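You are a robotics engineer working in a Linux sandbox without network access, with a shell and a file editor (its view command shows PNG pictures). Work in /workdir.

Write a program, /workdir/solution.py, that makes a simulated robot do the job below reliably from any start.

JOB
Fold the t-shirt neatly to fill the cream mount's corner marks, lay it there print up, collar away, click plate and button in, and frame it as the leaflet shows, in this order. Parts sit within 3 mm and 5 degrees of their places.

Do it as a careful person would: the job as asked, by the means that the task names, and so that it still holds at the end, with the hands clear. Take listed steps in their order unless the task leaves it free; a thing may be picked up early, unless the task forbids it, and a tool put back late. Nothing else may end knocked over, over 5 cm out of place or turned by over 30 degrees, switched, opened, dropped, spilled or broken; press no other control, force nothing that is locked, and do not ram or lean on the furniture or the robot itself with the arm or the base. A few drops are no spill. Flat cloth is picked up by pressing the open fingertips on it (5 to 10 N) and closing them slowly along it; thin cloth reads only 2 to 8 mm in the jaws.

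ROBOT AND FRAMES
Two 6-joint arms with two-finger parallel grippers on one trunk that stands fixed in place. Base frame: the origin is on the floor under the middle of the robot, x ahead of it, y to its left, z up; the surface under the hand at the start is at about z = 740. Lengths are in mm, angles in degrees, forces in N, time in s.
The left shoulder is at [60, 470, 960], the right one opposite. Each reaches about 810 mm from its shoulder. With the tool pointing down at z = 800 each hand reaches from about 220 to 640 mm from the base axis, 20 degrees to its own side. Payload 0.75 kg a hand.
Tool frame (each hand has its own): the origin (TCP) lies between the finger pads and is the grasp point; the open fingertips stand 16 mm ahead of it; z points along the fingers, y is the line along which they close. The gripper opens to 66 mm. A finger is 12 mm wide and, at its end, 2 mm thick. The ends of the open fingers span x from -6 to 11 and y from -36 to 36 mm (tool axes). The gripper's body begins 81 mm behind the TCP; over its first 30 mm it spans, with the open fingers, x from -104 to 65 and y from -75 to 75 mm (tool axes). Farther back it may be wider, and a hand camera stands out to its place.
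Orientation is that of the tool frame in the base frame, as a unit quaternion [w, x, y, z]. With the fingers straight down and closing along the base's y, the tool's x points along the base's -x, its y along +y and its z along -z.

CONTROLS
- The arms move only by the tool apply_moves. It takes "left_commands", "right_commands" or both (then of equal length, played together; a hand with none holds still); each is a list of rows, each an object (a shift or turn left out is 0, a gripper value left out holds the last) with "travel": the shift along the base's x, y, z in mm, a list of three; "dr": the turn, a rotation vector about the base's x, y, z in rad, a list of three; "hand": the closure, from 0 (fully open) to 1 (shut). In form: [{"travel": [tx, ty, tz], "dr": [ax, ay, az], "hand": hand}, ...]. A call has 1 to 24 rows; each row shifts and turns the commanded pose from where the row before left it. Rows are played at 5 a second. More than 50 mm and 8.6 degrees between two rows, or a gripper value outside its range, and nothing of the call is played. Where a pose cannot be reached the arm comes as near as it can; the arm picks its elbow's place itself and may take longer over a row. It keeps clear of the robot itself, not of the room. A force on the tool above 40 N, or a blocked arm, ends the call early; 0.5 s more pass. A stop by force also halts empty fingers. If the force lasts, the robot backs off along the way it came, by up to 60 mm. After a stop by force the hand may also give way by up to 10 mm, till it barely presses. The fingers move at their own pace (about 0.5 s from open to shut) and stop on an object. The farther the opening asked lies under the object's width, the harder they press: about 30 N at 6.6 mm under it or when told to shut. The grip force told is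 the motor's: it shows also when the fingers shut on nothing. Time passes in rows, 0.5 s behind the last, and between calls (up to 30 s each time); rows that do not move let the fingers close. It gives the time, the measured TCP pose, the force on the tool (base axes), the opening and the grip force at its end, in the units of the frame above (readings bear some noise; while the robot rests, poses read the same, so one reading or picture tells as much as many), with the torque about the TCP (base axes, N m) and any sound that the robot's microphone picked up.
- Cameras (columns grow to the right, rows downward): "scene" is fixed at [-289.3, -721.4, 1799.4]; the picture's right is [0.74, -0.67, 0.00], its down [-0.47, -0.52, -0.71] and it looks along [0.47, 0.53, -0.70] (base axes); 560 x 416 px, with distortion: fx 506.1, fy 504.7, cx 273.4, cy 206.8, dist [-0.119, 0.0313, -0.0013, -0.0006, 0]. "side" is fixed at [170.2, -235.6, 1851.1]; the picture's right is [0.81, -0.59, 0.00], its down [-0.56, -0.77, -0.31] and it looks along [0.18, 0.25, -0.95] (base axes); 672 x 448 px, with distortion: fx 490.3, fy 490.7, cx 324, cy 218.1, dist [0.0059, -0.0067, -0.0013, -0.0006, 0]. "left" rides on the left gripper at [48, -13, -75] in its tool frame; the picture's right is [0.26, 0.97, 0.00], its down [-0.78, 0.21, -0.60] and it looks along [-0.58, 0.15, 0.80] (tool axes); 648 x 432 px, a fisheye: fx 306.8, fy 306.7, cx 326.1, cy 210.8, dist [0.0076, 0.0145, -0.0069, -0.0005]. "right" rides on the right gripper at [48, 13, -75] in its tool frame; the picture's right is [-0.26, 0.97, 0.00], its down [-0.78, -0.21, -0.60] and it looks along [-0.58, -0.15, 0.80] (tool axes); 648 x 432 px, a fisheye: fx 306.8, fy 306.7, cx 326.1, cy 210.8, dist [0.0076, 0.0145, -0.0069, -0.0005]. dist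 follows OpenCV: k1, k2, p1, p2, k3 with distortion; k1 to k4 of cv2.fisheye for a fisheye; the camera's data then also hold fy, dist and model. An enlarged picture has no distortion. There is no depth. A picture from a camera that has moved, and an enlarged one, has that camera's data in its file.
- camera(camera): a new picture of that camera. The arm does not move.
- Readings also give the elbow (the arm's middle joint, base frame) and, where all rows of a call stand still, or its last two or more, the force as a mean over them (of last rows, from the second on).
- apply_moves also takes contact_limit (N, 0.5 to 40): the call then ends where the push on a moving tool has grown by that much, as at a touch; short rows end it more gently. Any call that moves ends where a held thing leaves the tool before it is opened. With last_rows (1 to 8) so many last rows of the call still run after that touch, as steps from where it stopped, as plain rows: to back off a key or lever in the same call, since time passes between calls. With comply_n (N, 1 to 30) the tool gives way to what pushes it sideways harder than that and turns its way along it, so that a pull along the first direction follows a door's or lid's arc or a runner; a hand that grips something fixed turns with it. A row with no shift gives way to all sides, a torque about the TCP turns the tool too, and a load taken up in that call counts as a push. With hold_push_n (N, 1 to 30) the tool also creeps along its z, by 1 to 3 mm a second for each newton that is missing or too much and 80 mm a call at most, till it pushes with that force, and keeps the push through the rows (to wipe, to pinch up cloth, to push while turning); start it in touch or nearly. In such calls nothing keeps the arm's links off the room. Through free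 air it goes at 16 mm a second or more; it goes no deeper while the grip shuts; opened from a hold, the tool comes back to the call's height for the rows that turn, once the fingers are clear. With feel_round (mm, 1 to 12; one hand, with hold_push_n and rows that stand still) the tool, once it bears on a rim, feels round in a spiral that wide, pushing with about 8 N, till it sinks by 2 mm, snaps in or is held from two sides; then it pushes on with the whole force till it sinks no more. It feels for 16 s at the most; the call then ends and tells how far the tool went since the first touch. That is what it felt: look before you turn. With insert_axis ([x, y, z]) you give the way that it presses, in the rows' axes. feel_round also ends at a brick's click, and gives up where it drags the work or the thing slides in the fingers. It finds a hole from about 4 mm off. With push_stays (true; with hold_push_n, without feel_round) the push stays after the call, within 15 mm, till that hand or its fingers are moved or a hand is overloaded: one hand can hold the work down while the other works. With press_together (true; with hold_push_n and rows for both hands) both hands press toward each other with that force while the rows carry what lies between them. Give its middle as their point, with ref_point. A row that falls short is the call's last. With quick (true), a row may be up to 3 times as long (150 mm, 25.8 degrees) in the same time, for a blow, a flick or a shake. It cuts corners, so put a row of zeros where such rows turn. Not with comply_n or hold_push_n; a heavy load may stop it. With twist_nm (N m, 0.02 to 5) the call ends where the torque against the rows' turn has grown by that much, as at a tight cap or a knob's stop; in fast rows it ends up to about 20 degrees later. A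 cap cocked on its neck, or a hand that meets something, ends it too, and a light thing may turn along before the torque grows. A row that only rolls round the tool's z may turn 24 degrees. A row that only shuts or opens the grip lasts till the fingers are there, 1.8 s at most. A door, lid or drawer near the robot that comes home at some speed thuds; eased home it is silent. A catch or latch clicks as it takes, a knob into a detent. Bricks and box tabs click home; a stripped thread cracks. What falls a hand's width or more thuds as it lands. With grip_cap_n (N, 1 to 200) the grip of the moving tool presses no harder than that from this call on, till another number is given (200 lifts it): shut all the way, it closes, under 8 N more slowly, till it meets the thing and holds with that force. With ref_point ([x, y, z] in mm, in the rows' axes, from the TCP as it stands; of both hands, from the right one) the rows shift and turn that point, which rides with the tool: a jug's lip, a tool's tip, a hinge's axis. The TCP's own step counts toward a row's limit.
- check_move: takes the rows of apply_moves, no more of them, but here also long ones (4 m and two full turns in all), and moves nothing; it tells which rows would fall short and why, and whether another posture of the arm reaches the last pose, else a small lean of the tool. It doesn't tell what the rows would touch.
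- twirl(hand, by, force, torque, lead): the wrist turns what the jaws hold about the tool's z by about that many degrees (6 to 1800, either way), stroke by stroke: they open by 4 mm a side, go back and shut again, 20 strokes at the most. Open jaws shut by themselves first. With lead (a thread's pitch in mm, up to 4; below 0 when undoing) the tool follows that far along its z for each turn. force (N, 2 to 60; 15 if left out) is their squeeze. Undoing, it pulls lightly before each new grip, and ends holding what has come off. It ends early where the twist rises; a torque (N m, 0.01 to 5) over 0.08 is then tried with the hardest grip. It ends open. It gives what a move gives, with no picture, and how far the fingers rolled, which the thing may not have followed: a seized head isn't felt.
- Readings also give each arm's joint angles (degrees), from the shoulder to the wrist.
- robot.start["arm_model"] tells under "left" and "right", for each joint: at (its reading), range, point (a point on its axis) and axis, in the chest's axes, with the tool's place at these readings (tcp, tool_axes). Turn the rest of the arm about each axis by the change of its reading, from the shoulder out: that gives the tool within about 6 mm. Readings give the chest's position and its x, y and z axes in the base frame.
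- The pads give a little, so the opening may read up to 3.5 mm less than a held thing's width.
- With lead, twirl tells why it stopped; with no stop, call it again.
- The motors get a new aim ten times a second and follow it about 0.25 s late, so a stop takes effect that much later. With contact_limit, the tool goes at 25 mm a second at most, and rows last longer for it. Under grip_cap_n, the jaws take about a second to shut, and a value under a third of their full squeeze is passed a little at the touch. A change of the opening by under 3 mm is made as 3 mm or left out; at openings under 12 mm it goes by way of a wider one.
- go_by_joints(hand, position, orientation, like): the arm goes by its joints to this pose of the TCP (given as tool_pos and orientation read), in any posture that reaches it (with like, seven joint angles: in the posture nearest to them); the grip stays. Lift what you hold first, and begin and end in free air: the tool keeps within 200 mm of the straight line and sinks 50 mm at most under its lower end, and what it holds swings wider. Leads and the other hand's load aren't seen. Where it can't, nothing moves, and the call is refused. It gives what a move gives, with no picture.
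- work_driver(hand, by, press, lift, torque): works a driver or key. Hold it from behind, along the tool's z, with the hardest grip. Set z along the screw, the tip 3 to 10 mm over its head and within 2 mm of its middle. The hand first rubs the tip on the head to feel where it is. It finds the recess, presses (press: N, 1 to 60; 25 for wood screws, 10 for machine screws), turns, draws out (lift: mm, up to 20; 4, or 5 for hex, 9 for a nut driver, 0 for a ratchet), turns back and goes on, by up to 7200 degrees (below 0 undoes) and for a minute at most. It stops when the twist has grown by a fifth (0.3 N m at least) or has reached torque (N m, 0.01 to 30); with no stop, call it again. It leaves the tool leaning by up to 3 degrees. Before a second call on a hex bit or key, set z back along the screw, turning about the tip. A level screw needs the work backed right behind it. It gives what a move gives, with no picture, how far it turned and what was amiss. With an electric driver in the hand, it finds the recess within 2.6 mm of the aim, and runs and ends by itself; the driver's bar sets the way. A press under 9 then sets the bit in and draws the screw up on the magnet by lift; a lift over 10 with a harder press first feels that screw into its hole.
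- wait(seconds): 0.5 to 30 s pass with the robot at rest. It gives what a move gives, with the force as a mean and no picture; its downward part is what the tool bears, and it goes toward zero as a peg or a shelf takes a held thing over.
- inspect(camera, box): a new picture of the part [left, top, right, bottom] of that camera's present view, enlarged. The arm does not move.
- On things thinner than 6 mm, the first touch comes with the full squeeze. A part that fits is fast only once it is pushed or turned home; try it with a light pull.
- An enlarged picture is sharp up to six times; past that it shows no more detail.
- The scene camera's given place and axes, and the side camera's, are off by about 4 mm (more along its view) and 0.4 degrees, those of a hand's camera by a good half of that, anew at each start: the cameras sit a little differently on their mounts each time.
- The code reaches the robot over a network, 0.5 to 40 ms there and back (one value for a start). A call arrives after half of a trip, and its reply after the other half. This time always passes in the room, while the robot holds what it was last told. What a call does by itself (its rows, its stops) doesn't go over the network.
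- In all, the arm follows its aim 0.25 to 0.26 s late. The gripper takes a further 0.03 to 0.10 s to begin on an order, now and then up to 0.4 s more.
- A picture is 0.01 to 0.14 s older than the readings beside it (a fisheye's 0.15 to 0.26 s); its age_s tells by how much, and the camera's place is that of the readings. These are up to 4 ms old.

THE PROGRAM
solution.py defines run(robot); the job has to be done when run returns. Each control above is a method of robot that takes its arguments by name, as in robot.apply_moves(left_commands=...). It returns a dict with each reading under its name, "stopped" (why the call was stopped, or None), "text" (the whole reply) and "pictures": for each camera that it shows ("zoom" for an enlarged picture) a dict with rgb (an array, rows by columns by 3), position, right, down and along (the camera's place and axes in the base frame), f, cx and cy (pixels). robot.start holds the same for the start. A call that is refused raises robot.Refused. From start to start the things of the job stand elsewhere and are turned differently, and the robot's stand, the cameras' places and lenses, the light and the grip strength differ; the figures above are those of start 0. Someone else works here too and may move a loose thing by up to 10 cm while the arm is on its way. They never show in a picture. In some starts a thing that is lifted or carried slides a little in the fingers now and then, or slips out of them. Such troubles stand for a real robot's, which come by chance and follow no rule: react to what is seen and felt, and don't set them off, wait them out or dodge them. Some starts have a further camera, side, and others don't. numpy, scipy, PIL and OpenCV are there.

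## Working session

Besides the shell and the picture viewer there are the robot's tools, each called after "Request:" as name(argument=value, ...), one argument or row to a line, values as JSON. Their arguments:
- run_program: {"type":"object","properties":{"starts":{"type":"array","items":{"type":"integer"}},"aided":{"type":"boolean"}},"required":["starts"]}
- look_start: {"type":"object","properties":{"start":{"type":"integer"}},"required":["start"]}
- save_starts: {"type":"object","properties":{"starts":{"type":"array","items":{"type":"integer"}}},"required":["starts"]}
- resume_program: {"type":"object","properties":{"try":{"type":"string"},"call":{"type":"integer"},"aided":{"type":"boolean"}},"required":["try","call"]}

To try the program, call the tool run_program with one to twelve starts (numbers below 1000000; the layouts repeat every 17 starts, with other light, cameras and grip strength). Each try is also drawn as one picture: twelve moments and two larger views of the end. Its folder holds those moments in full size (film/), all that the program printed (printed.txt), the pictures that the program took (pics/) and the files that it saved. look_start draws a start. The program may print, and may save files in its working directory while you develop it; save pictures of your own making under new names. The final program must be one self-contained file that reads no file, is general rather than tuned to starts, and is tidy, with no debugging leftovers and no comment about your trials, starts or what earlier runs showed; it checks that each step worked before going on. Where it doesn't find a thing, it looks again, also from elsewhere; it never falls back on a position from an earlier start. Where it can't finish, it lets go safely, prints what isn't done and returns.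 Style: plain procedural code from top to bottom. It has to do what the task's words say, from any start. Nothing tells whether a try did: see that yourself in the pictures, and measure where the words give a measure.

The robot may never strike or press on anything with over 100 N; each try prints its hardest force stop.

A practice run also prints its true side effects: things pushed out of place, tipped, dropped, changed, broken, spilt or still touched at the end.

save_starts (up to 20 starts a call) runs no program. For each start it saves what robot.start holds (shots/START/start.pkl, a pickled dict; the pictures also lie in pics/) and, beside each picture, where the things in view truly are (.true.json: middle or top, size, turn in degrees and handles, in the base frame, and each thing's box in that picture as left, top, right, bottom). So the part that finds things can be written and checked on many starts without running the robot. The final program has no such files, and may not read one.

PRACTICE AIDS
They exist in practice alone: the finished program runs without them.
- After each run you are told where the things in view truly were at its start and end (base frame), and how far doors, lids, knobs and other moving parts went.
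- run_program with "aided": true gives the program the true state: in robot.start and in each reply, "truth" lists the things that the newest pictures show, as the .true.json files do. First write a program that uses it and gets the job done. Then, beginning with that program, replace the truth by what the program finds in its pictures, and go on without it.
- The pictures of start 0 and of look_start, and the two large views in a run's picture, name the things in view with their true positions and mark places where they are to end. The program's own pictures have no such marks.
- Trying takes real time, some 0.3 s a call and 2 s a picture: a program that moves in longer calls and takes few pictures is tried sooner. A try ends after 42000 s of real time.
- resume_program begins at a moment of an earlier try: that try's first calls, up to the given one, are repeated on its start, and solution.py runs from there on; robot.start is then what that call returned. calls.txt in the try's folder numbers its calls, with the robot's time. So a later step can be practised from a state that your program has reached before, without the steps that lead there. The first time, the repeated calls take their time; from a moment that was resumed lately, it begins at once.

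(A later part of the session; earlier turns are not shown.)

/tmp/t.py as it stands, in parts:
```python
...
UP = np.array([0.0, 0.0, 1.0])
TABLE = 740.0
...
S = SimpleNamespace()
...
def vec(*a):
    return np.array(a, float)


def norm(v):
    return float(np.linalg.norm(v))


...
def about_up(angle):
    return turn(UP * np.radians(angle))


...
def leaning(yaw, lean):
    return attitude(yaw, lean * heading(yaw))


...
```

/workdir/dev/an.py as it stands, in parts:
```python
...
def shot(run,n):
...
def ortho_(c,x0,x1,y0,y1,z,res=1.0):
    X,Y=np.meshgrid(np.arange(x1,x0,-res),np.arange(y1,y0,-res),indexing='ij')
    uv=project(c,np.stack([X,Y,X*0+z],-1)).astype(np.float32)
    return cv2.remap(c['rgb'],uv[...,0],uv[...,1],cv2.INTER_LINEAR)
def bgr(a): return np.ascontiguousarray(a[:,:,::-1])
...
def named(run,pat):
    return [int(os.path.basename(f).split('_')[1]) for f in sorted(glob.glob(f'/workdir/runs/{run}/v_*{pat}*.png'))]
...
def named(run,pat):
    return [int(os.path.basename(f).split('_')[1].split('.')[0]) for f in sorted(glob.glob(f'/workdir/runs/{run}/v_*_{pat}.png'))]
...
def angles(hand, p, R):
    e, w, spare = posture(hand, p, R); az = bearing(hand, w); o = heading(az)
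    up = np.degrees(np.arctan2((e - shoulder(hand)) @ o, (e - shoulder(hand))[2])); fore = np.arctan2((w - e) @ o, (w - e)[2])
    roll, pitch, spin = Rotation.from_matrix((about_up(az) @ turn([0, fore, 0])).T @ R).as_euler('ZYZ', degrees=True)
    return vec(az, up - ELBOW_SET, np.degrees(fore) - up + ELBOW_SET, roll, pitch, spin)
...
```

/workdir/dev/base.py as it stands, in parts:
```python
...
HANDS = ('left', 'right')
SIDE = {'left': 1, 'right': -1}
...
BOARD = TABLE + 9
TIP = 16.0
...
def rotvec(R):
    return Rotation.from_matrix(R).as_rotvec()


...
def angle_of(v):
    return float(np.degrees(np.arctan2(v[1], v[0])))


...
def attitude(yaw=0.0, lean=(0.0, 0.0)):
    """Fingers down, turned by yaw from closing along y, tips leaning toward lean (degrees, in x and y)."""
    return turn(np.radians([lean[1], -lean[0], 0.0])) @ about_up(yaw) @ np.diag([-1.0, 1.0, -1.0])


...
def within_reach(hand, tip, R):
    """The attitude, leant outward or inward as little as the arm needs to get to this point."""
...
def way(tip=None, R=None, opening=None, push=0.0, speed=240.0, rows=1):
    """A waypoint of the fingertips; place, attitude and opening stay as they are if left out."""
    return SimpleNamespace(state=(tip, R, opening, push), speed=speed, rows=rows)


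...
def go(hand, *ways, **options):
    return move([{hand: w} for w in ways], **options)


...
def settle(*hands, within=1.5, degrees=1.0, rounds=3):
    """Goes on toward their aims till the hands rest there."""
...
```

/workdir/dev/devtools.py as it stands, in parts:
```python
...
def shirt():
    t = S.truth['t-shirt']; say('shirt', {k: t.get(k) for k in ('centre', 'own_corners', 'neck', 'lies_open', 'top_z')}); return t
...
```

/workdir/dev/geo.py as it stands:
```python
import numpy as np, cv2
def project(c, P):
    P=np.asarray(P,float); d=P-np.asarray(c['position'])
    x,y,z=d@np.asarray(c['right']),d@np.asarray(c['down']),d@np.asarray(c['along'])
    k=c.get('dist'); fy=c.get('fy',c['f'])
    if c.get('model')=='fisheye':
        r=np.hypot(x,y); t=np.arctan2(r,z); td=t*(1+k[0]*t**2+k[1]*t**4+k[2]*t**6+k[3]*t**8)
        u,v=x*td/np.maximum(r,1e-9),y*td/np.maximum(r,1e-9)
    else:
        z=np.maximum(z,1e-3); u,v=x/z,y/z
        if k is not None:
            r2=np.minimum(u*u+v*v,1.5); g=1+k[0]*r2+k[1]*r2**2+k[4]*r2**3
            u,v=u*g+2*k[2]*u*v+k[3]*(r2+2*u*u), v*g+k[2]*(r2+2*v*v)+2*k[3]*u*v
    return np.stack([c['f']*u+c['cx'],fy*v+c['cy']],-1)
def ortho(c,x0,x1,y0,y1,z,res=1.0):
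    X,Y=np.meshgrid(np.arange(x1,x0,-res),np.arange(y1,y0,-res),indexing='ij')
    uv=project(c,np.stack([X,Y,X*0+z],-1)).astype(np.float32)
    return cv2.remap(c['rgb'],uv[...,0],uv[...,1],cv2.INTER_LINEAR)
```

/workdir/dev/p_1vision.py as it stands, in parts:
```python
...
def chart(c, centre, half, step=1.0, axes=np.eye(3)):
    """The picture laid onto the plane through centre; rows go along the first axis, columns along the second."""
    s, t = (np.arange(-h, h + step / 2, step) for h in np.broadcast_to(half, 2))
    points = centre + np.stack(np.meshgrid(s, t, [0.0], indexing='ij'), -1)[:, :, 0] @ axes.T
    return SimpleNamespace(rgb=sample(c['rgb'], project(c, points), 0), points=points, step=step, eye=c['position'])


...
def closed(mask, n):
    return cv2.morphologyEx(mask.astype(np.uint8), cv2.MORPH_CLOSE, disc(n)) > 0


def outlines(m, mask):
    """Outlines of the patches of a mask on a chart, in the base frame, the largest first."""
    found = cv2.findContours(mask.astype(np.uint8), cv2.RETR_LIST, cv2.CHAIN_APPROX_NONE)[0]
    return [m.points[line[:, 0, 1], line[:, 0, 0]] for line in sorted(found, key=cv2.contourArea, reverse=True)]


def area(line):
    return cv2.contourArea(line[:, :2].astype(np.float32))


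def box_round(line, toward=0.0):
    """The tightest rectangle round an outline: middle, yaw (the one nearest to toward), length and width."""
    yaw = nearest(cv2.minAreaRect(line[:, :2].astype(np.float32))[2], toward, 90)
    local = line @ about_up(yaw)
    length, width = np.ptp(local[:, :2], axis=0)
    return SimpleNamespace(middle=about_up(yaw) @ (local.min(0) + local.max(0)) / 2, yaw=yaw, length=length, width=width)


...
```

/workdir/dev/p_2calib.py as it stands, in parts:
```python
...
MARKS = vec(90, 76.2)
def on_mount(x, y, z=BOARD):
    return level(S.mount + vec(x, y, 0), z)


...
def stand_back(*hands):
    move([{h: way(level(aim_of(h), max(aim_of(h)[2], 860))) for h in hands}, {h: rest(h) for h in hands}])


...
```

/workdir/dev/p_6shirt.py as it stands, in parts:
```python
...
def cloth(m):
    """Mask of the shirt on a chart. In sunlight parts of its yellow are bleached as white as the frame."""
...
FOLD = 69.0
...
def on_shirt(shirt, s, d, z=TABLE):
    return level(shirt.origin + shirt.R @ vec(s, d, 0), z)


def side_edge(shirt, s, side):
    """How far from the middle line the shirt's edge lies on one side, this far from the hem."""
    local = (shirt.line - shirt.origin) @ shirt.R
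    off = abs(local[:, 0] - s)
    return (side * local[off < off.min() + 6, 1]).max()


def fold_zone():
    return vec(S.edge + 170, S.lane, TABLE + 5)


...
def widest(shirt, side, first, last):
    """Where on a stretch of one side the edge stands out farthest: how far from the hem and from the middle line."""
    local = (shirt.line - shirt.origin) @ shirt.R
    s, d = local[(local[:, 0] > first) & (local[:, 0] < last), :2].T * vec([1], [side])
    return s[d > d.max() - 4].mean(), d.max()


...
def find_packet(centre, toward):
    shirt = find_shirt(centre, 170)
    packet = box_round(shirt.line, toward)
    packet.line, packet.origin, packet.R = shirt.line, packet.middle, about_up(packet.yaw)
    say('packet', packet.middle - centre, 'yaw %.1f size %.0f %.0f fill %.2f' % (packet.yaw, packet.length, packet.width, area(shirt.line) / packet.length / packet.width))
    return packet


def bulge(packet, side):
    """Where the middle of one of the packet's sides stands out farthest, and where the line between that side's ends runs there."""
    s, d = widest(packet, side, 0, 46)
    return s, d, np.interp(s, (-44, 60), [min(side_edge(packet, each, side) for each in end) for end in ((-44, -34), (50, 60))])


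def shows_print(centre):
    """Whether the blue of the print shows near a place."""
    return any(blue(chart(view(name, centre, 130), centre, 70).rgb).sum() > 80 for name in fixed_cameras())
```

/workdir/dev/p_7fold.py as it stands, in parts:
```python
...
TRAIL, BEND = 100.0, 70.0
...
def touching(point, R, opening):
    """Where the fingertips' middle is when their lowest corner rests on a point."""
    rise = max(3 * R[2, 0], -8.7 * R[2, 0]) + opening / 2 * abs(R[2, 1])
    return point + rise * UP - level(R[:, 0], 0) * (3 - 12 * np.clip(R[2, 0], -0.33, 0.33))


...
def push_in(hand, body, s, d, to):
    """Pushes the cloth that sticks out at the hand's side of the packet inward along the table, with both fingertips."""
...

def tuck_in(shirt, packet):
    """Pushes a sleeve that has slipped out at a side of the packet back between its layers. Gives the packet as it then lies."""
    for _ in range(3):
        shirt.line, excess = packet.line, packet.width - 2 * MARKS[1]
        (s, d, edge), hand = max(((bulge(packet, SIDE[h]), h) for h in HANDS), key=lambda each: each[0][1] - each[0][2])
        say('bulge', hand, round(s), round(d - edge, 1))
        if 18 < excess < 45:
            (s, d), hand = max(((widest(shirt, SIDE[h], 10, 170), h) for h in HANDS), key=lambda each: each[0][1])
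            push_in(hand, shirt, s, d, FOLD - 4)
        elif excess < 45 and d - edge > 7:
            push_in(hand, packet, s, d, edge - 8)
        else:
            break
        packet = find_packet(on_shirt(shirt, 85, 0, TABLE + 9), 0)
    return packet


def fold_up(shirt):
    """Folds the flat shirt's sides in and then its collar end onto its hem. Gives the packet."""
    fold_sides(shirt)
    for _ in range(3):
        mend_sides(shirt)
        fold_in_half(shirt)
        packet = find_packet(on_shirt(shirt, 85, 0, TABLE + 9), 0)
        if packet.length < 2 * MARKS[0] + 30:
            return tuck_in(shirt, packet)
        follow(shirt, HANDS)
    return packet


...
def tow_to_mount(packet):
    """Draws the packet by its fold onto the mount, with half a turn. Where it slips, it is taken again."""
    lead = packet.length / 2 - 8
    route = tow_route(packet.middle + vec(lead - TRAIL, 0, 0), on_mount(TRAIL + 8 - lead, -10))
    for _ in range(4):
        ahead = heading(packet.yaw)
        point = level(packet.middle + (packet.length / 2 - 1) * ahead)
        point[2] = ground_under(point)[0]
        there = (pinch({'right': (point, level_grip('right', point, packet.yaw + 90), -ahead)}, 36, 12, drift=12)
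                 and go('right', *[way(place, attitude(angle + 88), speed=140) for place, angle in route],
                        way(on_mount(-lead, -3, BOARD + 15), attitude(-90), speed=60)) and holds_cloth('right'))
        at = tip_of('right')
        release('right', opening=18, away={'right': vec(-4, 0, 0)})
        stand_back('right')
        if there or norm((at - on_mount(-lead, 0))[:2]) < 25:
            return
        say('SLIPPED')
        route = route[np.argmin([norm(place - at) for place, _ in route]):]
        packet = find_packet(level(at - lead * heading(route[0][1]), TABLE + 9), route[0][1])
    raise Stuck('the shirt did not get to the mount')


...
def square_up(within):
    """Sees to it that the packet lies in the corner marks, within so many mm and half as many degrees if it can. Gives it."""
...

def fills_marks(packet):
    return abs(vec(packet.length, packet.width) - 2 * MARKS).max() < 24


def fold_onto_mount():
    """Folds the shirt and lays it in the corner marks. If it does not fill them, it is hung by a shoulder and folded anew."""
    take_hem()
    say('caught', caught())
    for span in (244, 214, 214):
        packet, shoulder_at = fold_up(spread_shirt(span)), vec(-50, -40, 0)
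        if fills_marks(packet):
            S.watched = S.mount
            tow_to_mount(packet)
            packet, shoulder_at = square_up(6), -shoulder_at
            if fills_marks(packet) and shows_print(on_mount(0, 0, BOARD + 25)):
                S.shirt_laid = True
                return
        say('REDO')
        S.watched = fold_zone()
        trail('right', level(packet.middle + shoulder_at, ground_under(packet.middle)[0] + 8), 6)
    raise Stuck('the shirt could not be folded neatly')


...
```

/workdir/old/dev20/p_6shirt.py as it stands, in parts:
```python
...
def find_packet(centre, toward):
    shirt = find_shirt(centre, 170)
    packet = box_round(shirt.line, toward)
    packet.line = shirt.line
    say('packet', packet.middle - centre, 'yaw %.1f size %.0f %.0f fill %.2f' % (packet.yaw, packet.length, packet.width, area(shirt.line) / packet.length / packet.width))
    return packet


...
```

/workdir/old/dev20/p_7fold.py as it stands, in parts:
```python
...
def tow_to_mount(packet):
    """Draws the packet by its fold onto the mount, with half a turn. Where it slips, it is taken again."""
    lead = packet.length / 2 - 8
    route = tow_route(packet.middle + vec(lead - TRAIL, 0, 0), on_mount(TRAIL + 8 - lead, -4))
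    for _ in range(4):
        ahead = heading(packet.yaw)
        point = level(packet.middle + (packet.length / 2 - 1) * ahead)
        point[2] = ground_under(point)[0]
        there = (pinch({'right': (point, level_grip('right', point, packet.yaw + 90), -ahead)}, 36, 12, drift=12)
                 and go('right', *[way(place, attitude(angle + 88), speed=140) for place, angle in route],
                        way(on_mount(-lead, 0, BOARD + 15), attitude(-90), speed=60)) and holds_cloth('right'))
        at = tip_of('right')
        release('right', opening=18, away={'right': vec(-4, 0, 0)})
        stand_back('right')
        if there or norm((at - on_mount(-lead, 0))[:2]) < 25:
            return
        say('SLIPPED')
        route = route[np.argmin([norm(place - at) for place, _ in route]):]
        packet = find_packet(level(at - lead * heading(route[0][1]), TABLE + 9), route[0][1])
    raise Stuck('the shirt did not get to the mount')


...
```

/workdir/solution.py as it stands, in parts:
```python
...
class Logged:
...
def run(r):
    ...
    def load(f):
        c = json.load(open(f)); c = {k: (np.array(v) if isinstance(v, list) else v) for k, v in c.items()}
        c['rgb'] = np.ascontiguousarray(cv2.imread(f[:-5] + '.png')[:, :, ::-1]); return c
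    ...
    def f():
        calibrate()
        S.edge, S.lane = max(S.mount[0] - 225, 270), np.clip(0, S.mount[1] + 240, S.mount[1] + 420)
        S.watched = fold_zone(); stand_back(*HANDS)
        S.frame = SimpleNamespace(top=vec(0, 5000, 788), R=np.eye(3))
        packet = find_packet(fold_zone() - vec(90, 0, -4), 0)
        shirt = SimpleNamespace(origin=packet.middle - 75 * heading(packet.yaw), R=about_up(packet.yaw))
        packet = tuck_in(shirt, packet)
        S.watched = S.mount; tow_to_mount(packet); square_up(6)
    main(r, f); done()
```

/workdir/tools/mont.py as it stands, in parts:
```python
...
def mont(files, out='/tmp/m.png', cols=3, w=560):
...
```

Request:
resume_program(
  try="085_start670",
  call=122,
)

```text
start 670: the program ran to its end; ended at 300 s after 50 calls; force stops 0; side effects: none; picture: runs/086_start670/film.png
truly, at the start (base frame, mm): yellow baby t-shirt middle [507.0, -26.0, 763.0], its own corners (two of the hem, then the upper outer ends) [[551.0, -85.0, 775.0], [403.0, -55.0, 742.0], [513.0, 71.0, 741.0], [574.0, -73.0, 767.0]], the middle of its top edge [562.0, -85.0, 742.0], 25% lying open; open box frame middle [484.0, 310.0, 764.0], turned -67.0 degrees; keepsake plate middle [329.0, -140.0, 748.0], turned -120.0 degrees; keepsake button middle [292.0, -430.0, 748.0], turned 155.0 degrees; peg holder middle [283.0, -303.0, 744.0], turned -90.0 degrees
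truly, at the end (base frame, mm): yellow baby t-shirt middle [448.0, -299.0, 762.0], its own corners (two of the hem, then the upper outer ends) [[533.0, -290.0, 763.0], [528.0, -309.0, 759.0], [447.0, -344.0, 758.0], [407.0, -227.0, 750.0]], the middle of its top edge [531.0, -306.0, 763.0], 26% lying open; open box frame middle [427.0, 332.0, 764.0], turned -91.0 degrees; keepsake plate middle [418.0, -553.0, 748.0], turned 167.0 degrees; keepsake button middle [292.0, -430.0, 748.0], turned 155.0 degrees
```

Request:
resume_program(
  try="085_start677",
  call=178,
)

```text
start 677: the program ran to its end; ended at 402 s after 80 calls; force stops 0; side effects: none; picture: runs/087_start677/film.png
truly, at the start (base frame, mm): yellow baby t-shirt middle [555.0, -116.0, 763.0], its own corners (two of the hem, then the upper outer ends) [[610.0, -166.0, 775.0], [458.0, -164.0, 742.0], [543.0, -19.0, 741.0], [629.0, -149.0, 767.0]], the middle of its top edge [620.0, -163.0, 742.0], 25% lying open; open box frame middle [553.0, 200.0, 764.0], turned -2.0 degrees; keepsake plate middle [393.0, -147.0, 748.0], turned 61.0 degrees; keepsake button middle [359.0, -270.0, 748.0], turned 39.0 degrees; peg holder middle [383.0, -402.0, 744.0], turned -90.0 degrees
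truly, at the end (base frame, mm): yellow baby t-shirt middle [550.0, -393.0, 762.0], its own corners (two of the hem, then the upper outer ends) [[623.0, -374.0, 758.0], [620.0, -415.0, 764.0], [556.0, -390.0, 754.0], [544.0, -329.0, 757.0]], the middle of its top edge [635.0, -397.0, 758.0], 25% lying open; open box frame middle [525.0, 319.0, 764.0], turned -90.0 degrees; keepsake plate middle [518.0, -653.0, 748.0], turned -22.0 degrees; keepsake button middle [602.0, -578.0, 749.0], turned -5.0 degrees; peg holder middle [383.0, -402.0, 744.0], turned -90.0 degrees
```

```bash
cd /workdir; for r in 086_start670 087_start677; do echo == $r; grep -v "^#" runs/$r/log.txt | grep -E "^(packet|bulge|TUCK|nudged|FINISHED|STUCK|CRASH|UNREACH|CLOSE|SLIP|pinch)"; done; cat > /tmp/v.py <<'EOF'
exec(open('/workdir/dev/an.py').read())
ims=[]
for run in sys.argv[1:]:
    row=[]
    for n in named(run,'findpacket'):
        c=shot(run,n); o=S.mount if norm((S.watched-S.mount)[:2])<1 else fold_zone()-vec(90,0,0)
        im=bgr(ortho_(c,o[0]-115,o[0]+115,o[1]-125,o[1]+105,TABLE+14,0.95)); cv2.putText(im,'%s %d'%(run[-3:],n),(2,14),0,.5,(255,0,0),1,cv2.LINE_AA); row.append(im)
    if len(row)>6: row=row[:5]+row[-1:]
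    ims+=row+[row[0]*0]*(6-len(row))
mont(ims,cols=6,w=ims[0].shape[1])
EOF
python3 /tmp/v.py 086_start670 087_start677
```

```text
== 086_start670
packet [-26.8 -28.    0. ] yaw -4.0 size 160 156 fill 0.91
bulge right 20 11.2
TUCK right 20 78 59
packet [-9.   6.2 -0. ] yaw -3.8 size 161 146 fill 0.93
bulge right 17 4.6
pinch [('right', array([391.8, -24. , 744. ]), array([ 4.3, -1.6, -0.8]), 4, 3.2)]
packet [6.  9.5 0. ] yaw 3.2 size 172 156 fill 0.87
nudged [-0.4  3.1 -0.4]
packet [-2.  3.  0.] yaw 0.0 size 172 160 fill 0.87
FINISHED
== 087_start677
packet [-28.  -17.5   0. ] yaw 0.0 size 170 155 fill 0.90
bulge right 9 9.5
TUCK right 9 78 60
packet [-9.8  7.7 -0. ] yaw 0.5 size 172 152 fill 0.89
bulge right 9 9.5
TUCK right 9 76 58
packet [-10.2  14.8   0. ] yaw 0.7 size 172 150 fill 0.89
bulge right 9 8.4
TUCK right 9 75 58
packet [-10.   18.6   0. ] yaw 1.4 size 172 146 fill 0.92
pinch [('right', array([460.1,   9.3, 746.7]), array([ 2. , -4.5,  0.5]), 2, 2.7)]
packet [ 3.9 18.3  0. ] yaw 7.0 size 178 151 fill 0.87
nudged [-4.7 10.1 -1.3]
packet [-1.9  7.7  0. ] yaw 1.8 size 177 151 fill 0.87
nudged [-1.2  4.4 -1.3]
packet [-1.6  7.8  0. ] yaw 0.5 size 178 151 fill 0.87
nudged [ 0.7 12.  -2.2]
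packet [-2.1  4.3  0. ] yaw 0.5 size 179 152 fill 0.87
FINISHED
```

View /tmp/m.png

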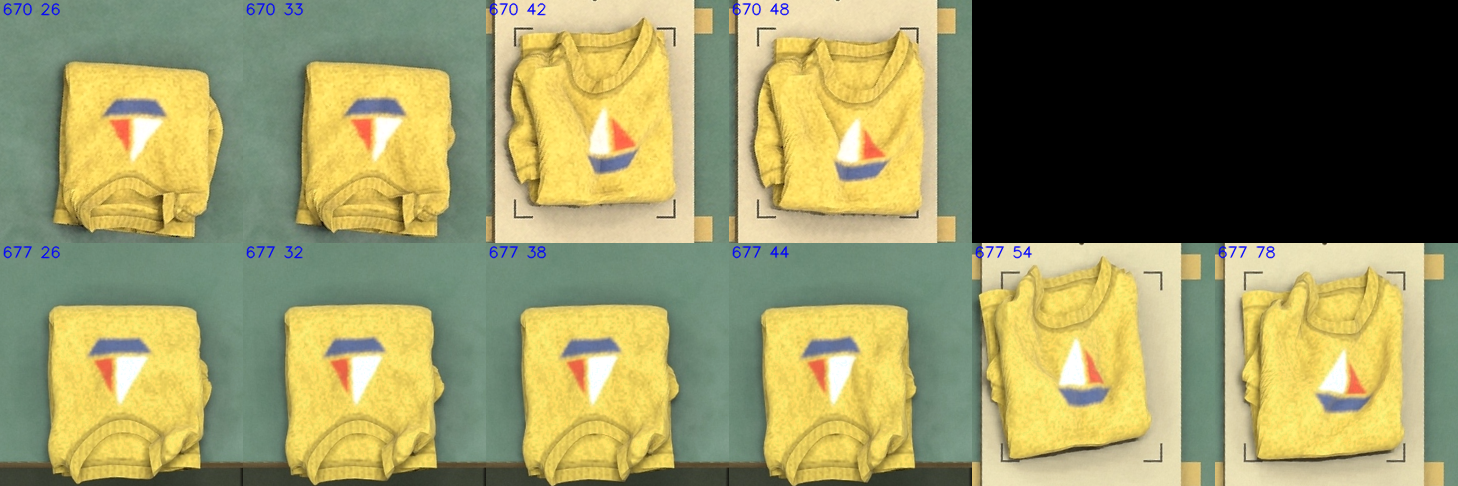

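```bash
cd /workdir && for f in $(grep -l "^REDO" runs/*/log.txt); do echo "$(dirname $f | cut -d/ -f2) redo=$(grep -c '^REDO' $f) $(grep -E '^(FINISHED|STUCK|CRASH)' $f | cut -c1-70) | $(grep '^packet' $f | tail -1 | sed 's/.*yaw/yaw/') | $(grep -o ' t=[0-9.]*' $f | tail -1)"; done; cat > /tmp/bump4.py <<'EOF'
exec(open('/workdir/dev/an.py').read())
def say(*a): pass
rows=[]
def both(p):
    p.origin,p.R=p.middle,about_up(p.yaw+180)
    out=[]
    for k in (1,-1):
        s,d=widest(p,k,-10,50)
        ends=[min(side_edge(p,e,k) for e in end) for end in ((-44,-34),(50,60,70))]
        out.append((round(float(d-np.interp(s,(-44,60),ends)),1),round(float(d-ends[1]),1),k,round(float(s))))
    return max(out)
for s,(run,M,seen) in pickle.load(open('/tmp/stages36.pkl','rb')).items():
    if s in ('608','612','676'): continue
    r=[]
    for e in (seen['m'][0],seen['m'][-1]):
        p=e.b; p.line=e.line; r.append(both(p))
    rows.append((r[1],r[0],s))
for r in sorted(rows)[::-1][:12]: print(r)
for run in ('086_start670','087_start677'):
    c=shot(run,named(run,'findpacket')[-1]); m=chart(c,S.mount+9*UP,170,1.0); line=outlines(m,closed(cloth(m),5))[0]; p=box_round(line,0); p.line=line; print(run,both(p))
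EOF
python3 /tmp/bump4.py
```

```text
078_start564 redo=1 FINISHED | yaw 0.0 size 183 160 fill 0.85 |  t=568.9
078_start565 redo=1 STUCK the shirt could not be spread out | yaw -1.3 size 165 164 fill 0.84 |  t=1248.2
078_start566 redo=2 FINISHED | yaw 3.9 size 170 157 fill 0.88 |  t=2029.7
078_start567 redo=1 FINISHED | yaw 0.7 size 166 170 fill 0.90 |  t=800.9
078_start568 redo=1 STUCK the shirt could not be spread out | yaw 3.9 size 169 165 fill 0.87 |  t=1146.9
078_start571 redo=1 STUCK the shirt could not be spread out | yaw 0.0 size 168 155 fill 0.90 |  t=1265.7
078_start572 redo=1 FINISHED | yaw -0.7 size 168 156 fill 0.90 |  t=622.0
078_start573 redo=1 FINISHED | yaw -1.7 size 174 156 fill 0.87 |  t=567.6
078_start574 redo=1 FINISHED | yaw -1.1 size 178 160 fill 0.88 |  t=674.7
078_start575 redo=2 FINISHED | yaw 0.0 size 173 167 fill 0.88 |  t=2155.6
078_start586 redo=1 FINISHED | yaw 1.4 size 166 158 fill 0.90 |  t=746.3
084_start648 redo=2 FINISHED | yaw 2.1 size 176 160 fill 0.86 |  t=1899.8
084_start660 redo=1 FINISHED | yaw 1.2 size 173 175 fill 0.83 |  t=1341.0
((17.3, 21.0, -1, 17), (17.4, 21.4, -1, 16), '670')
((13.3, 19.1, -1, 9), (14.3, 22.0, -1, 5), '677')
((10.9, 17.5, 1, 3), (11.2, 18.4, 1, 2), '600')
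((8.6, 14.9, -1, 2), (8.1, 17.9, -1, 1), '614')
((8.4, 19.9, -1, 0), (7.4, 17.5, -1, 0), '609')
((8.4, 15.0, -1, 7), (7.3, 14.1, -1, 9), '610')
((6.5, 8.4, -1, 11), (9.6, 13.9, -1, 2), '631')
((6.4, 12.0, -1, 11), (5.3, 9.9, -1, 13), '675')
((5.5, 16.3, -1, 2), (5.2, 17.0, -1, 0), '601')
((5.5, 12.0, 1, 12), (6.6, 14.1, 1, 11), '605')
((5.4, 10.3, -1, 1), (4.8, 5.7, 1, 16), '620')
((4.8, 13.0, -1, -1), (5.5, 15.4, -1, -3), '603')
086_start670 (15.1, 19.0, -1, 19)
087_start677 (6.3, 10.5, -1, 12)
```

```bash
cd /workdir && cp old/dev20/p_6shirt.py old/dev20/p_7fold.py dev/ && sed -n '/^def attitude/,/^# ---/p;/^def within_reach/,/^def way/p' dev/base.py dev/geo.py dev/p_1vision.py | head -30; grep -n "^MOUNT\|^MARKS\|MOUNT, " dev/p_2calib.py | head -3; python3 - <<'EOF'
p='dev/p_6shirt.py'; s=open(p).read()
s=s.replace('''    packet.line = shirt.line
    say('packet',''','''    packet.line, packet.origin, packet.R = shirt.line, packet.middle, about_up(packet.yaw)
    say('packet',''')
s=s.replace('''def shows_print(centre):''','''def bulge(packet, side):
    """How far the middle of one side of the packet, collar away, stands out from the line between that side's ends, and where."""
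    s, d = widest(packet, side, -50, 10)
    ends = [min(side_edge(packet, each, side) for each in end) for end in ((-70, -60, -50), (34, 44))]
    return d - np.interp(s, (-60, 44), ends), side, s, d


def shows_print(centre):''')
open(p,'w').write(s)
p='dev/p_7fold.py'; s=open(p).read()
a=s.index('def tuck_in('); b=s.index('def fold_up(')
s=s[:a]+'''def push_in(hand, start, end, opening):
    """Pushes cloth that sticks out at a side of the packet inward, with the fingertips just over the surface."""
    R = within_reach(hand, start, leaning(angle_of(end - start), 25))
    start, end = (touching(point + 2.5 * UP, R, opening) for point in (start, end))
    go(hand, way(start + 70 * UP, R, opening), way(start + 14 * UP))
    settle(hand, within=2.5)
    go(hand, way(start, speed=60), way(end + 2 * UP, speed=40), way(), way(start + 10 * UP, speed=80))
    stand_back(hand)


def tuck_in(shirt, packet):
    """Pushes a sleeve that has slipped out at a side of the packet back between its layers. Gives the packet as it then lies."""
    for _ in range(3):
        if not 18 < packet.width - 2 * MARKS[1] < 45:
            break
        shirt.line = packet.line
        (s, d), hand = max(((widest(shirt, SIDE[h], 10, 170), h) for h in HANDS), key=lambda each: each[0][1])
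        say('TUCK', hand, round(s), round(d))
        push_in(hand, *(on_shirt(shirt, s, SIDE[hand] * each) for each in (d + 14, FOLD - 4)), 36)
        packet = find_packet(on_shirt(shirt, 85, 0, TABLE + 9), 0)
    return packet


'''+s[b:]
s=s.replace("on_mount(TRAIL + 8 - lead, -4))","on_mount(TRAIL + 8 - lead, -10))").replace("way(on_mount(-lead, 0, BOARD + 15), attitude(-90), speed=60))","way(on_mount(-lead, -3, BOARD + 15), attitude(-90), speed=60))")
s=s.replace('''def fills_marks(packet):''','''def tidy_sides(packet):
    """Pushes in a sleeve that has come out on the way to the mount. Gives the packet as it then lies."""
    for _ in range(4):
        out, side, s, d = max(bulge(packet, side) for side in (1, -1))
        say('bulge', round(out, 1), side, round(s), round(d))
        if not 10 < out < 32 or area(packet.line) < 0.8 * packet.length * packet.width:
            break
        push_in('right', *(on_shirt(packet, s, side * each, BOARD) for each in (d + 12, max(d - out - 8, 55))), 24)
        packet = square_up(9)
    return packet


def fills_marks(packet):''')
s=s.replace("packet, shoulder_at = square_up(6), -shoulder_at","packet, shoulder_at = tidy_sides(square_up(6)), -shoulder_at")
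open(p,'w').write(s)
EOF
cat > /tmp/reach.py <<'EOF'
exec(open('/workdir/dev/an.py').read())
for M in sorted({(410,-247),(510,-248),(510,-348),(460,-198),(510,-448),(460,-298),(460,-498),(560,-398)}):
    for side in (1,-1):
        p=vec(M[0]-15,M[1]+side*95,BOARD); R0=leaning(-90*side,25); R=within_reach('right',p,R0)
        print(M,side,'tilt chg %.0f'%np.degrees(norm(rotvec(R@R0.T))),R[:,2].round(2),angles('right',p-TIP*R[:,2],R), angles('right',p+70*UP-TIP*R[:,2],R)[-1].round())
# the fold zone, as before
for mx,my in ((410,-247),(560,-398),(460,-498),(460,-198),(510,-248)):
    e,l=max(mx-225,270),np.clip(0,my+240,my+420)
    for h in HANDS:
        p=vec(e+85,l+SIDE[h]*110,TABLE); R0=leaning(-90*SIDE[h],25); print(h,np.degrees(norm(rotvec(within_reach(h,p,R0)@R0.T))).round(),end='; ')
EOF
python3 /tmp/reach.py
```

```text
def attitude(yaw=0.0, lean=(0.0, 0.0)):
    """Fingers down, turned by yaw from closing along y, tips leaning toward lean (degrees, in x and y)."""
    return turn(np.radians([lean[1], -lean[0], 0.0])) @ about_up(yaw) @ np.diag([-1.0, 1.0, -1.0])


# ---------------------------------------------------------------- the arms
def within_reach(hand, tip, R):
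    """The attitude, leant outward or inward as little as the arm needs to get to this point."""
    axis, leant = heading(bearing(hand, tip) - 90), []
    for angle in sorted(range(-35, 55), key=abs):
        leant.append(turn(np.radians(angle) * axis) @ R)
        if spare_reach(hand, tip, leant[-1]) > 8:
            return leant[-1]
    return max(leant, key=lambda each: spare_reach(hand, tip, each))


def way(tip=None, R=None, opening=None, push=0.0, speed=240.0, rows=1):
5:MOUNT = vec(135, 95)
6:MARKS = vec(90, 76.2)
29:            for half, inward, mark in ((MOUNT, np.linspace(6, MOUNT @ abs(lengthwise) - 4, 12), False),
(410, -247) 1 tilt chg 0 [ 0.  -0.4 -0.9] [ 50.7  51.5  69.6 -15.8  79.1 146.5] 144.0
(410, -247) -1 tilt chg 0 [ 0.   0.4 -0.9] [   6.3   26.   123.6   45.1   36.4 -122. ] -110.0
(460, -498) 1 tilt chg 0 [ 0.  -0.4 -0.9] [ 22.3  34.8 104.4 -28.7  54.4 132.1] 127.0
(460, -498) -1 tilt chg 0 [ 0.   0.4 -0.9] [ -29.1   37.9   97.9   25.4   59.5 -135.1] -131.0
(460, -298) 1 tilt chg 0 [ 0.  -0.4 -0.9] [ 42.9  51.   70.8 -18.5  76.6 140.2] 138.0
(460, -298) -1 tilt chg 0 [ 0.   0.4 -0.9] [  -2.1   31.2  112.3   37.4   44.  -121.1] -113.0
(460, -198) 1 tilt chg 4 [ 0.1 -0.4 -0.9] [ 50.1  64.8  41.6 -16.2  89.4 143.2] 141.0
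(460, -198) -1 tilt chg 0 [ 0.   0.4 -0.9] [  12.6   32.2  110.    40.5   39.4 -109.6] -100.0
(510, -448) 1 tilt chg 0 [ 0.  -0.4 -0.9] [ 25.6  43.7  85.7 -25.1  64.2 129.3] 125.0
(510, -448) -1 tilt chg 0 [ 0.   0.4 -0.9] [ -20.7   41.2   91.    27.1   60.1 -126.9] -123.0
(510, -348) 1 tilt chg 0 [ 0.  -0.4 -0.9] [ 35.3  52.3  68.  -20.8  75.8 133.4] 131.0
(510, -348) -1 tilt chg 0 [ 0.   0.4 -0.9] [  -8.4   37.8   98.2   31.8   52.5 -119.9] -114.0
(510, -248) 1 tilt chg 4 [ 0.1 -0.4 -0.9] [ 43.3  64.2  42.9 -18.4  86.8 137.4] 135.0
(510, -248) -1 tilt chg 0 [ 0.   0.4 -0.9] [   4.7   37.4   99.1   35.1   47.1 -110.4] -104.0
(560, -398) 1 tilt chg 0 [ 0.  -0.4 -0.9] [ 28.   55.7  61.1 -22.5  76.7 125.9] 123.0
(560, -398) -1 tilt chg 0 [ 0.   0.4 -0.9] [ -13.2   46.2   80.6   27.7   62.3 -118.3] -114.0
left 0.0; right 0.0; left 0.0; right 0.0; left 0.0; right 0.0; left 0.0; right 0.0; left 0.0; right 0.0; 
```

```bash
cd /workdir && sed -i 's/tow_to_mount(packet); square_up(6)/tow_to_mount(packet); tidy_sides(square_up(6))/' dev/retuck.txt && tools/t /tmp/check.py && tools/b < dev/retuck.txt
```

```text
2134 lines; longest 145
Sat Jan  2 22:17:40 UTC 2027
```

Request:
resume_program(
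  try="085_start670",
  call=122,
)

```text
start 670: the program ran to its end; ended at 303 s after 53 calls; force stops 0; side effects: none; picture: runs/088_start670/film.png
truly, at the start (base frame, mm): yellow baby t-shirt middle [507.0, -26.0, 763.0], its own corners (two of the hem, then the upper outer ends) [[551.0, -85.0, 775.0], [403.0, -55.0, 742.0], [513.0, 71.0, 741.0], [574.0, -73.0, 767.0]], the middle of its top edge [562.0, -85.0, 742.0], 25% lying open; open box frame middle [484.0, 310.0, 764.0], turned -67.0 degrees; keepsake plate middle [329.0, -140.0, 748.0], turned -120.0 degrees; keepsake button middle [292.0, -430.0, 748.0], turned 155.0 degrees; peg holder middle [283.0, -303.0, 744.0], turned -90.0 degrees
truly, at the end (base frame, mm): yellow baby t-shirt middle [449.0, -304.0, 762.0], its own corners (two of the hem, then the upper outer ends) [[534.0, -292.0, 763.0], [528.0, -312.0, 759.0], [448.0, -349.0, 758.0], [409.0, -231.0, 751.0]], the middle of its top edge [532.0, -307.0, 762.0], 25% lying open; open box frame middle [427.0, 332.0, 764.0], turned -91.0 degrees; keepsake plate middle [418.0, -553.0, 748.0], turned 167.0 degrees; keepsake button middle [292.0, -430.0, 748.0], turned 155.0 degrees
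```

```bash
cd /workdir; for r in 088_start670; do echo == $r; grep -E "^(packet|bulge|TUCK|nudged|FINISHED|STUCK|CRASH|UNREACH|CLOSE|SLIP)" runs/$r/log.txt; done; python3 /tmp/v.py 088_start670
```

```text
== 088_start670
packet [-27.  -27.8  -0. ] yaw -4.3 size 161 156 fill 0.91
packet [ 7.7 17.4 -0. ] yaw 5.7 size 172 161 fill 0.86
nudged [ 0.8  1.2 -0.4]
packet [-1.   1.5  0. ] yaw 0.0 size 172 163 fill 0.86
bulge 18.8 1 -16 82
packet [-2.9 -4.1  0. ] yaw 2.4 size 171 152 fill 0.89
bulge 8.6 1 -27 76
FINISHED
```

View /tmp/m.png

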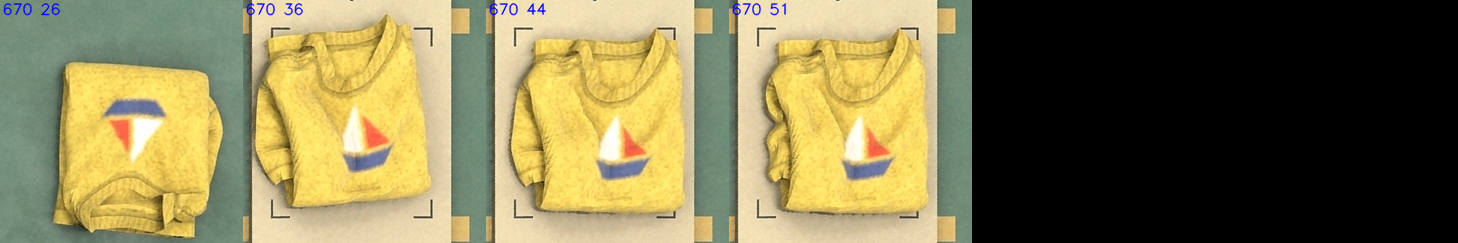

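Request:
resume_program(
  try="085_start677",
  call=178,
)

```text
start 677: the program ran to its end; ended at 373 s after 68 calls; force stops 0; side effects: none; picture: runs/089_start677/film.png
truly, at the start (base frame, mm): yellow baby t-shirt middle [555.0, -116.0, 763.0], its own corners (two of the hem, then the upper outer ends) [[610.0, -166.0, 775.0], [458.0, -164.0, 742.0], [543.0, -19.0, 741.0], [629.0, -149.0, 767.0]], the middle of its top edge [620.0, -163.0, 742.0], 25% lying open; open box frame middle [553.0, 200.0, 764.0], turned -2.0 degrees; keepsake plate middle [393.0, -147.0, 748.0], turned 61.0 degrees; keepsake button middle [359.0, -270.0, 748.0], turned 39.0 degrees; peg holder middle [383.0, -402.0, 744.0], turned -90.0 degrees
truly, at the end (base frame, mm): yellow baby t-shirt middle [550.0, -398.0, 763.0], its own corners (two of the hem, then the upper outer ends) [[625.0, -378.0, 758.0], [623.0, -420.0, 765.0], [556.0, -396.0, 754.0], [543.0, -340.0, 760.0]], the middle of its top edge [636.0, -403.0, 759.0], 25% lying open; open box frame middle [525.0, 319.0, 764.0], turned -90.0 degrees; keepsake plate middle [518.0, -653.0, 748.0], turned -22.0 degrees; keepsake button middle [602.0, -578.0, 749.0], turned -5.0 degrees; peg holder middle [383.0, -402.0, 744.0], turned -90.0 degrees
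```

```bash
cd /workdir; for r in 089_start677; do echo == $r; grep -E "^(packet|bulge|TUCK|nudged|FINISHED|STUCK|CRASH|UNREACH|CLOSE|SLIP)" runs/$r/log.txt; done; python3 /tmp/v.py 089_start677; grep -A8 "^bulge 18" runs/088_start670/log.txt | cut -c1-200
```

```text
== 089_start677
packet [-28.  -17.5   0. ] yaw 0.0 size 170 155 fill 0.90
packet [-1.9 13.4  0. ] yaw 4.5 size 177 157 fill 0.85
nudged [-2.1  6.1 -1.4]
packet [-2.8  8.3  0. ] yaw 2.8 size 175 158 fill 0.85
nudged [-2.1  5.7 -2. ]
packet [-2.3  8.2  0. ] yaw 1.8 size 175 156 fill 0.86
nudged [-1.7 10.  -2.9]
packet [-1.6  3.3  0. ] yaw 0.5 size 176 158 fill 0.86
bulge 12.5 1 -16 79
packet [-0.7 -4.4 -0. ] yaw 4.3 size 174 150 fill 0.89
bulge 1.8 1 -18 75
FINISHED
bulge 18.8 1 -16 82
#46 apply_moves {'right_commands': 20} real 2.9/317 t=293.6 | r [441, -213, 766] e[-2.0, -2.0, -3.2] F[-8, -7, 3] g24.5
#47 apply_moves {'right_commands': 1} real 1.0/318 t=294.3 | r [446, -209, 768] e[3.0, 1.6, -0.9] F[0, -1, -4] g24.5
#48 apply_moves {'right_commands': 1} real 0.6/318 t=295.0 | r [442, -210, 770] e[-0.8, 1.1, 0.9] F[11, 9, -6] g24.5
#49 apply_moves {'right_commands': 11} real 26.3/345 t=298.0 | r [444, -210, 767] e[0.7, 1.0, 1.8] F[-3, -4, 1] g24.5
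#50 apply_moves {'right_commands': 23} real 3.3/348 t=303.1 | r [69, -912, 952] e[-0.8, -1.6, 1.8] F[1, 11, -2] g24.5
#51 inspect {'camera': 'side', 'box': [295, 36, 483, 210]} real 0.5/348
packet [-2.9 -4.1  0. ] yaw 2.4 size 171 152 fill 0.89
#52 inspect {'camera': 'scene', 'box': [258, 223, 379, 302]} real 0.3/349
```

View /tmp/m.png

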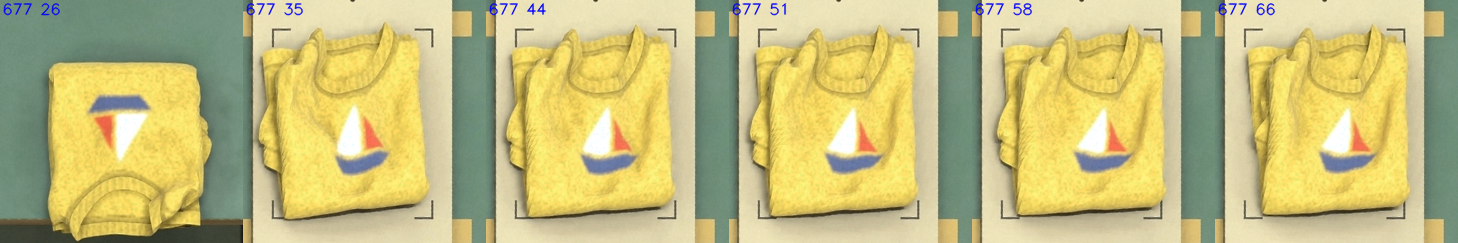

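```bash
cd /workdir && tools/t && python3 -m py_compile solution.py && cp solution.py old/tidy4.py && mkdir -p old/dev21 && cp dev/*.py old/dev21/ && md5sum solution.py && diff old/tidy3.py solution.py; grep -n "say(\|open(\|pickle\|import os" solution.py; ls runs | tail -4; python3 -c "
print([(s,s%17) for s in range(690,712)])"
```

```text
2134 lines; longest 145
a9fdb3e1066b2021e323e64546d02a2b  solution.py
1647c1647
<     packet.line = shirt.line
---
>     packet.line, packet.origin, packet.R = shirt.line, packet.middle, about_up(packet.yaw)
1650a1651,1657
> def bulge(packet, side):
>     """How far the middle of one side of the packet, collar away, stands out from the line between that side's ends, and where."""
>     s, d = widest(packet, side, -50, 10)
>     ends = [min(side_edge(packet, each, side) for each in end) for end in ((-70, -60, -50), (34, 44))]
>     return d - np.interp(s, (-60, 44), ends), side, s, d
> 
> 
1960a1968,1977
> def push_in(hand, start, end, opening):
>     """Pushes cloth that sticks out at a side of the packet inward, with the fingertips just over the surface."""
>     R = within_reach(hand, start, leaning(angle_of(end - start), 25))
>     start, end = (touching(point + 2.5 * UP, R, opening) for point in (start, end))
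>     go(hand, way(start + 70 * UP, R, opening), way(start + 14 * UP))
>     settle(hand, within=2.5)
>     go(hand, way(start, speed=60), way(end + 2 * UP, speed=40), way(), way(start + 10 * UP, speed=80))
>     stand_back(hand)
> 
> 
1968,1973c1985
<         R = leaning(angle_of(-SIDE[hand] * shirt.R[:, 1]), 25)
<         start, end = (touching(on_shirt(shirt, s, SIDE[hand] * each, TABLE + 2.5), R, 36) for each in (d + 14, FOLD - 4))
<         go(hand, way(start + 70 * UP, R, 36), way(start + 14 * UP))
<         settle(hand, within=2.5)
<         go(hand, way(start, speed=60), way(end + 2 * UP, speed=40), way(), way(start + 10 * UP, speed=80))
<         stand_back(hand)
---
>         push_in(hand, *(on_shirt(shirt, s, SIDE[hand] * each) for each in (d + 14, FOLD - 4)), 36)
2002c2014
<     route = tow_route(packet.middle + vec(lead - TRAIL, 0, 0), on_mount(TRAIL + 8 - lead, -4))
---
>     route = tow_route(packet.middle + vec(lead - TRAIL, 0, 0), on_mount(TRAIL + 8 - lead, -10))
2009c2021
<                         way(on_mount(-lead, 0, BOARD + 15), attitude(-90), speed=60)) and holds_cloth('right'))
---
>                         way(on_mount(-lead, -3, BOARD + 15), attitude(-90), speed=60)) and holds_cloth('right'))
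2047a2060,2070
> def tidy_sides(packet):
>     """Pushes in a sleeve that has come out on the way to the mount. Gives the packet as it then lies."""
>     for _ in range(4):
>         out, side, s, d = max(bulge(packet, side) for side in (1, -1))
>         if not 10 < out < 32 or area(packet.line) < 0.8 * packet.length * packet.width:
>             break
>         push_in('right', *(on_shirt(packet, s, side * each, BOARD) for each in (d + 12, max(d - out - 8, 55))), 24)
>         packet = square_up(9)
>     return packet
> 
> 
2060c2083
<             packet, shoulder_at = square_up(6), -shoulder_at
---
>             packet, shoulder_at = tidy_sides(square_up(6)), -shoulder_at
086_start670
087_start677
088_start670
089_start677
[(690, 10), (691, 11), (692, 12), (693, 13), (694, 14), (695, 15), (696, 16), (697, 0), (698, 1), (699, 2), (700, 3), (701, 4), (702, 5), (703, 6), (704, 7), (705, 8), (706, 9), (707, 10), (708, 11), (709, 12), (710, 13), (711, 14)]
```

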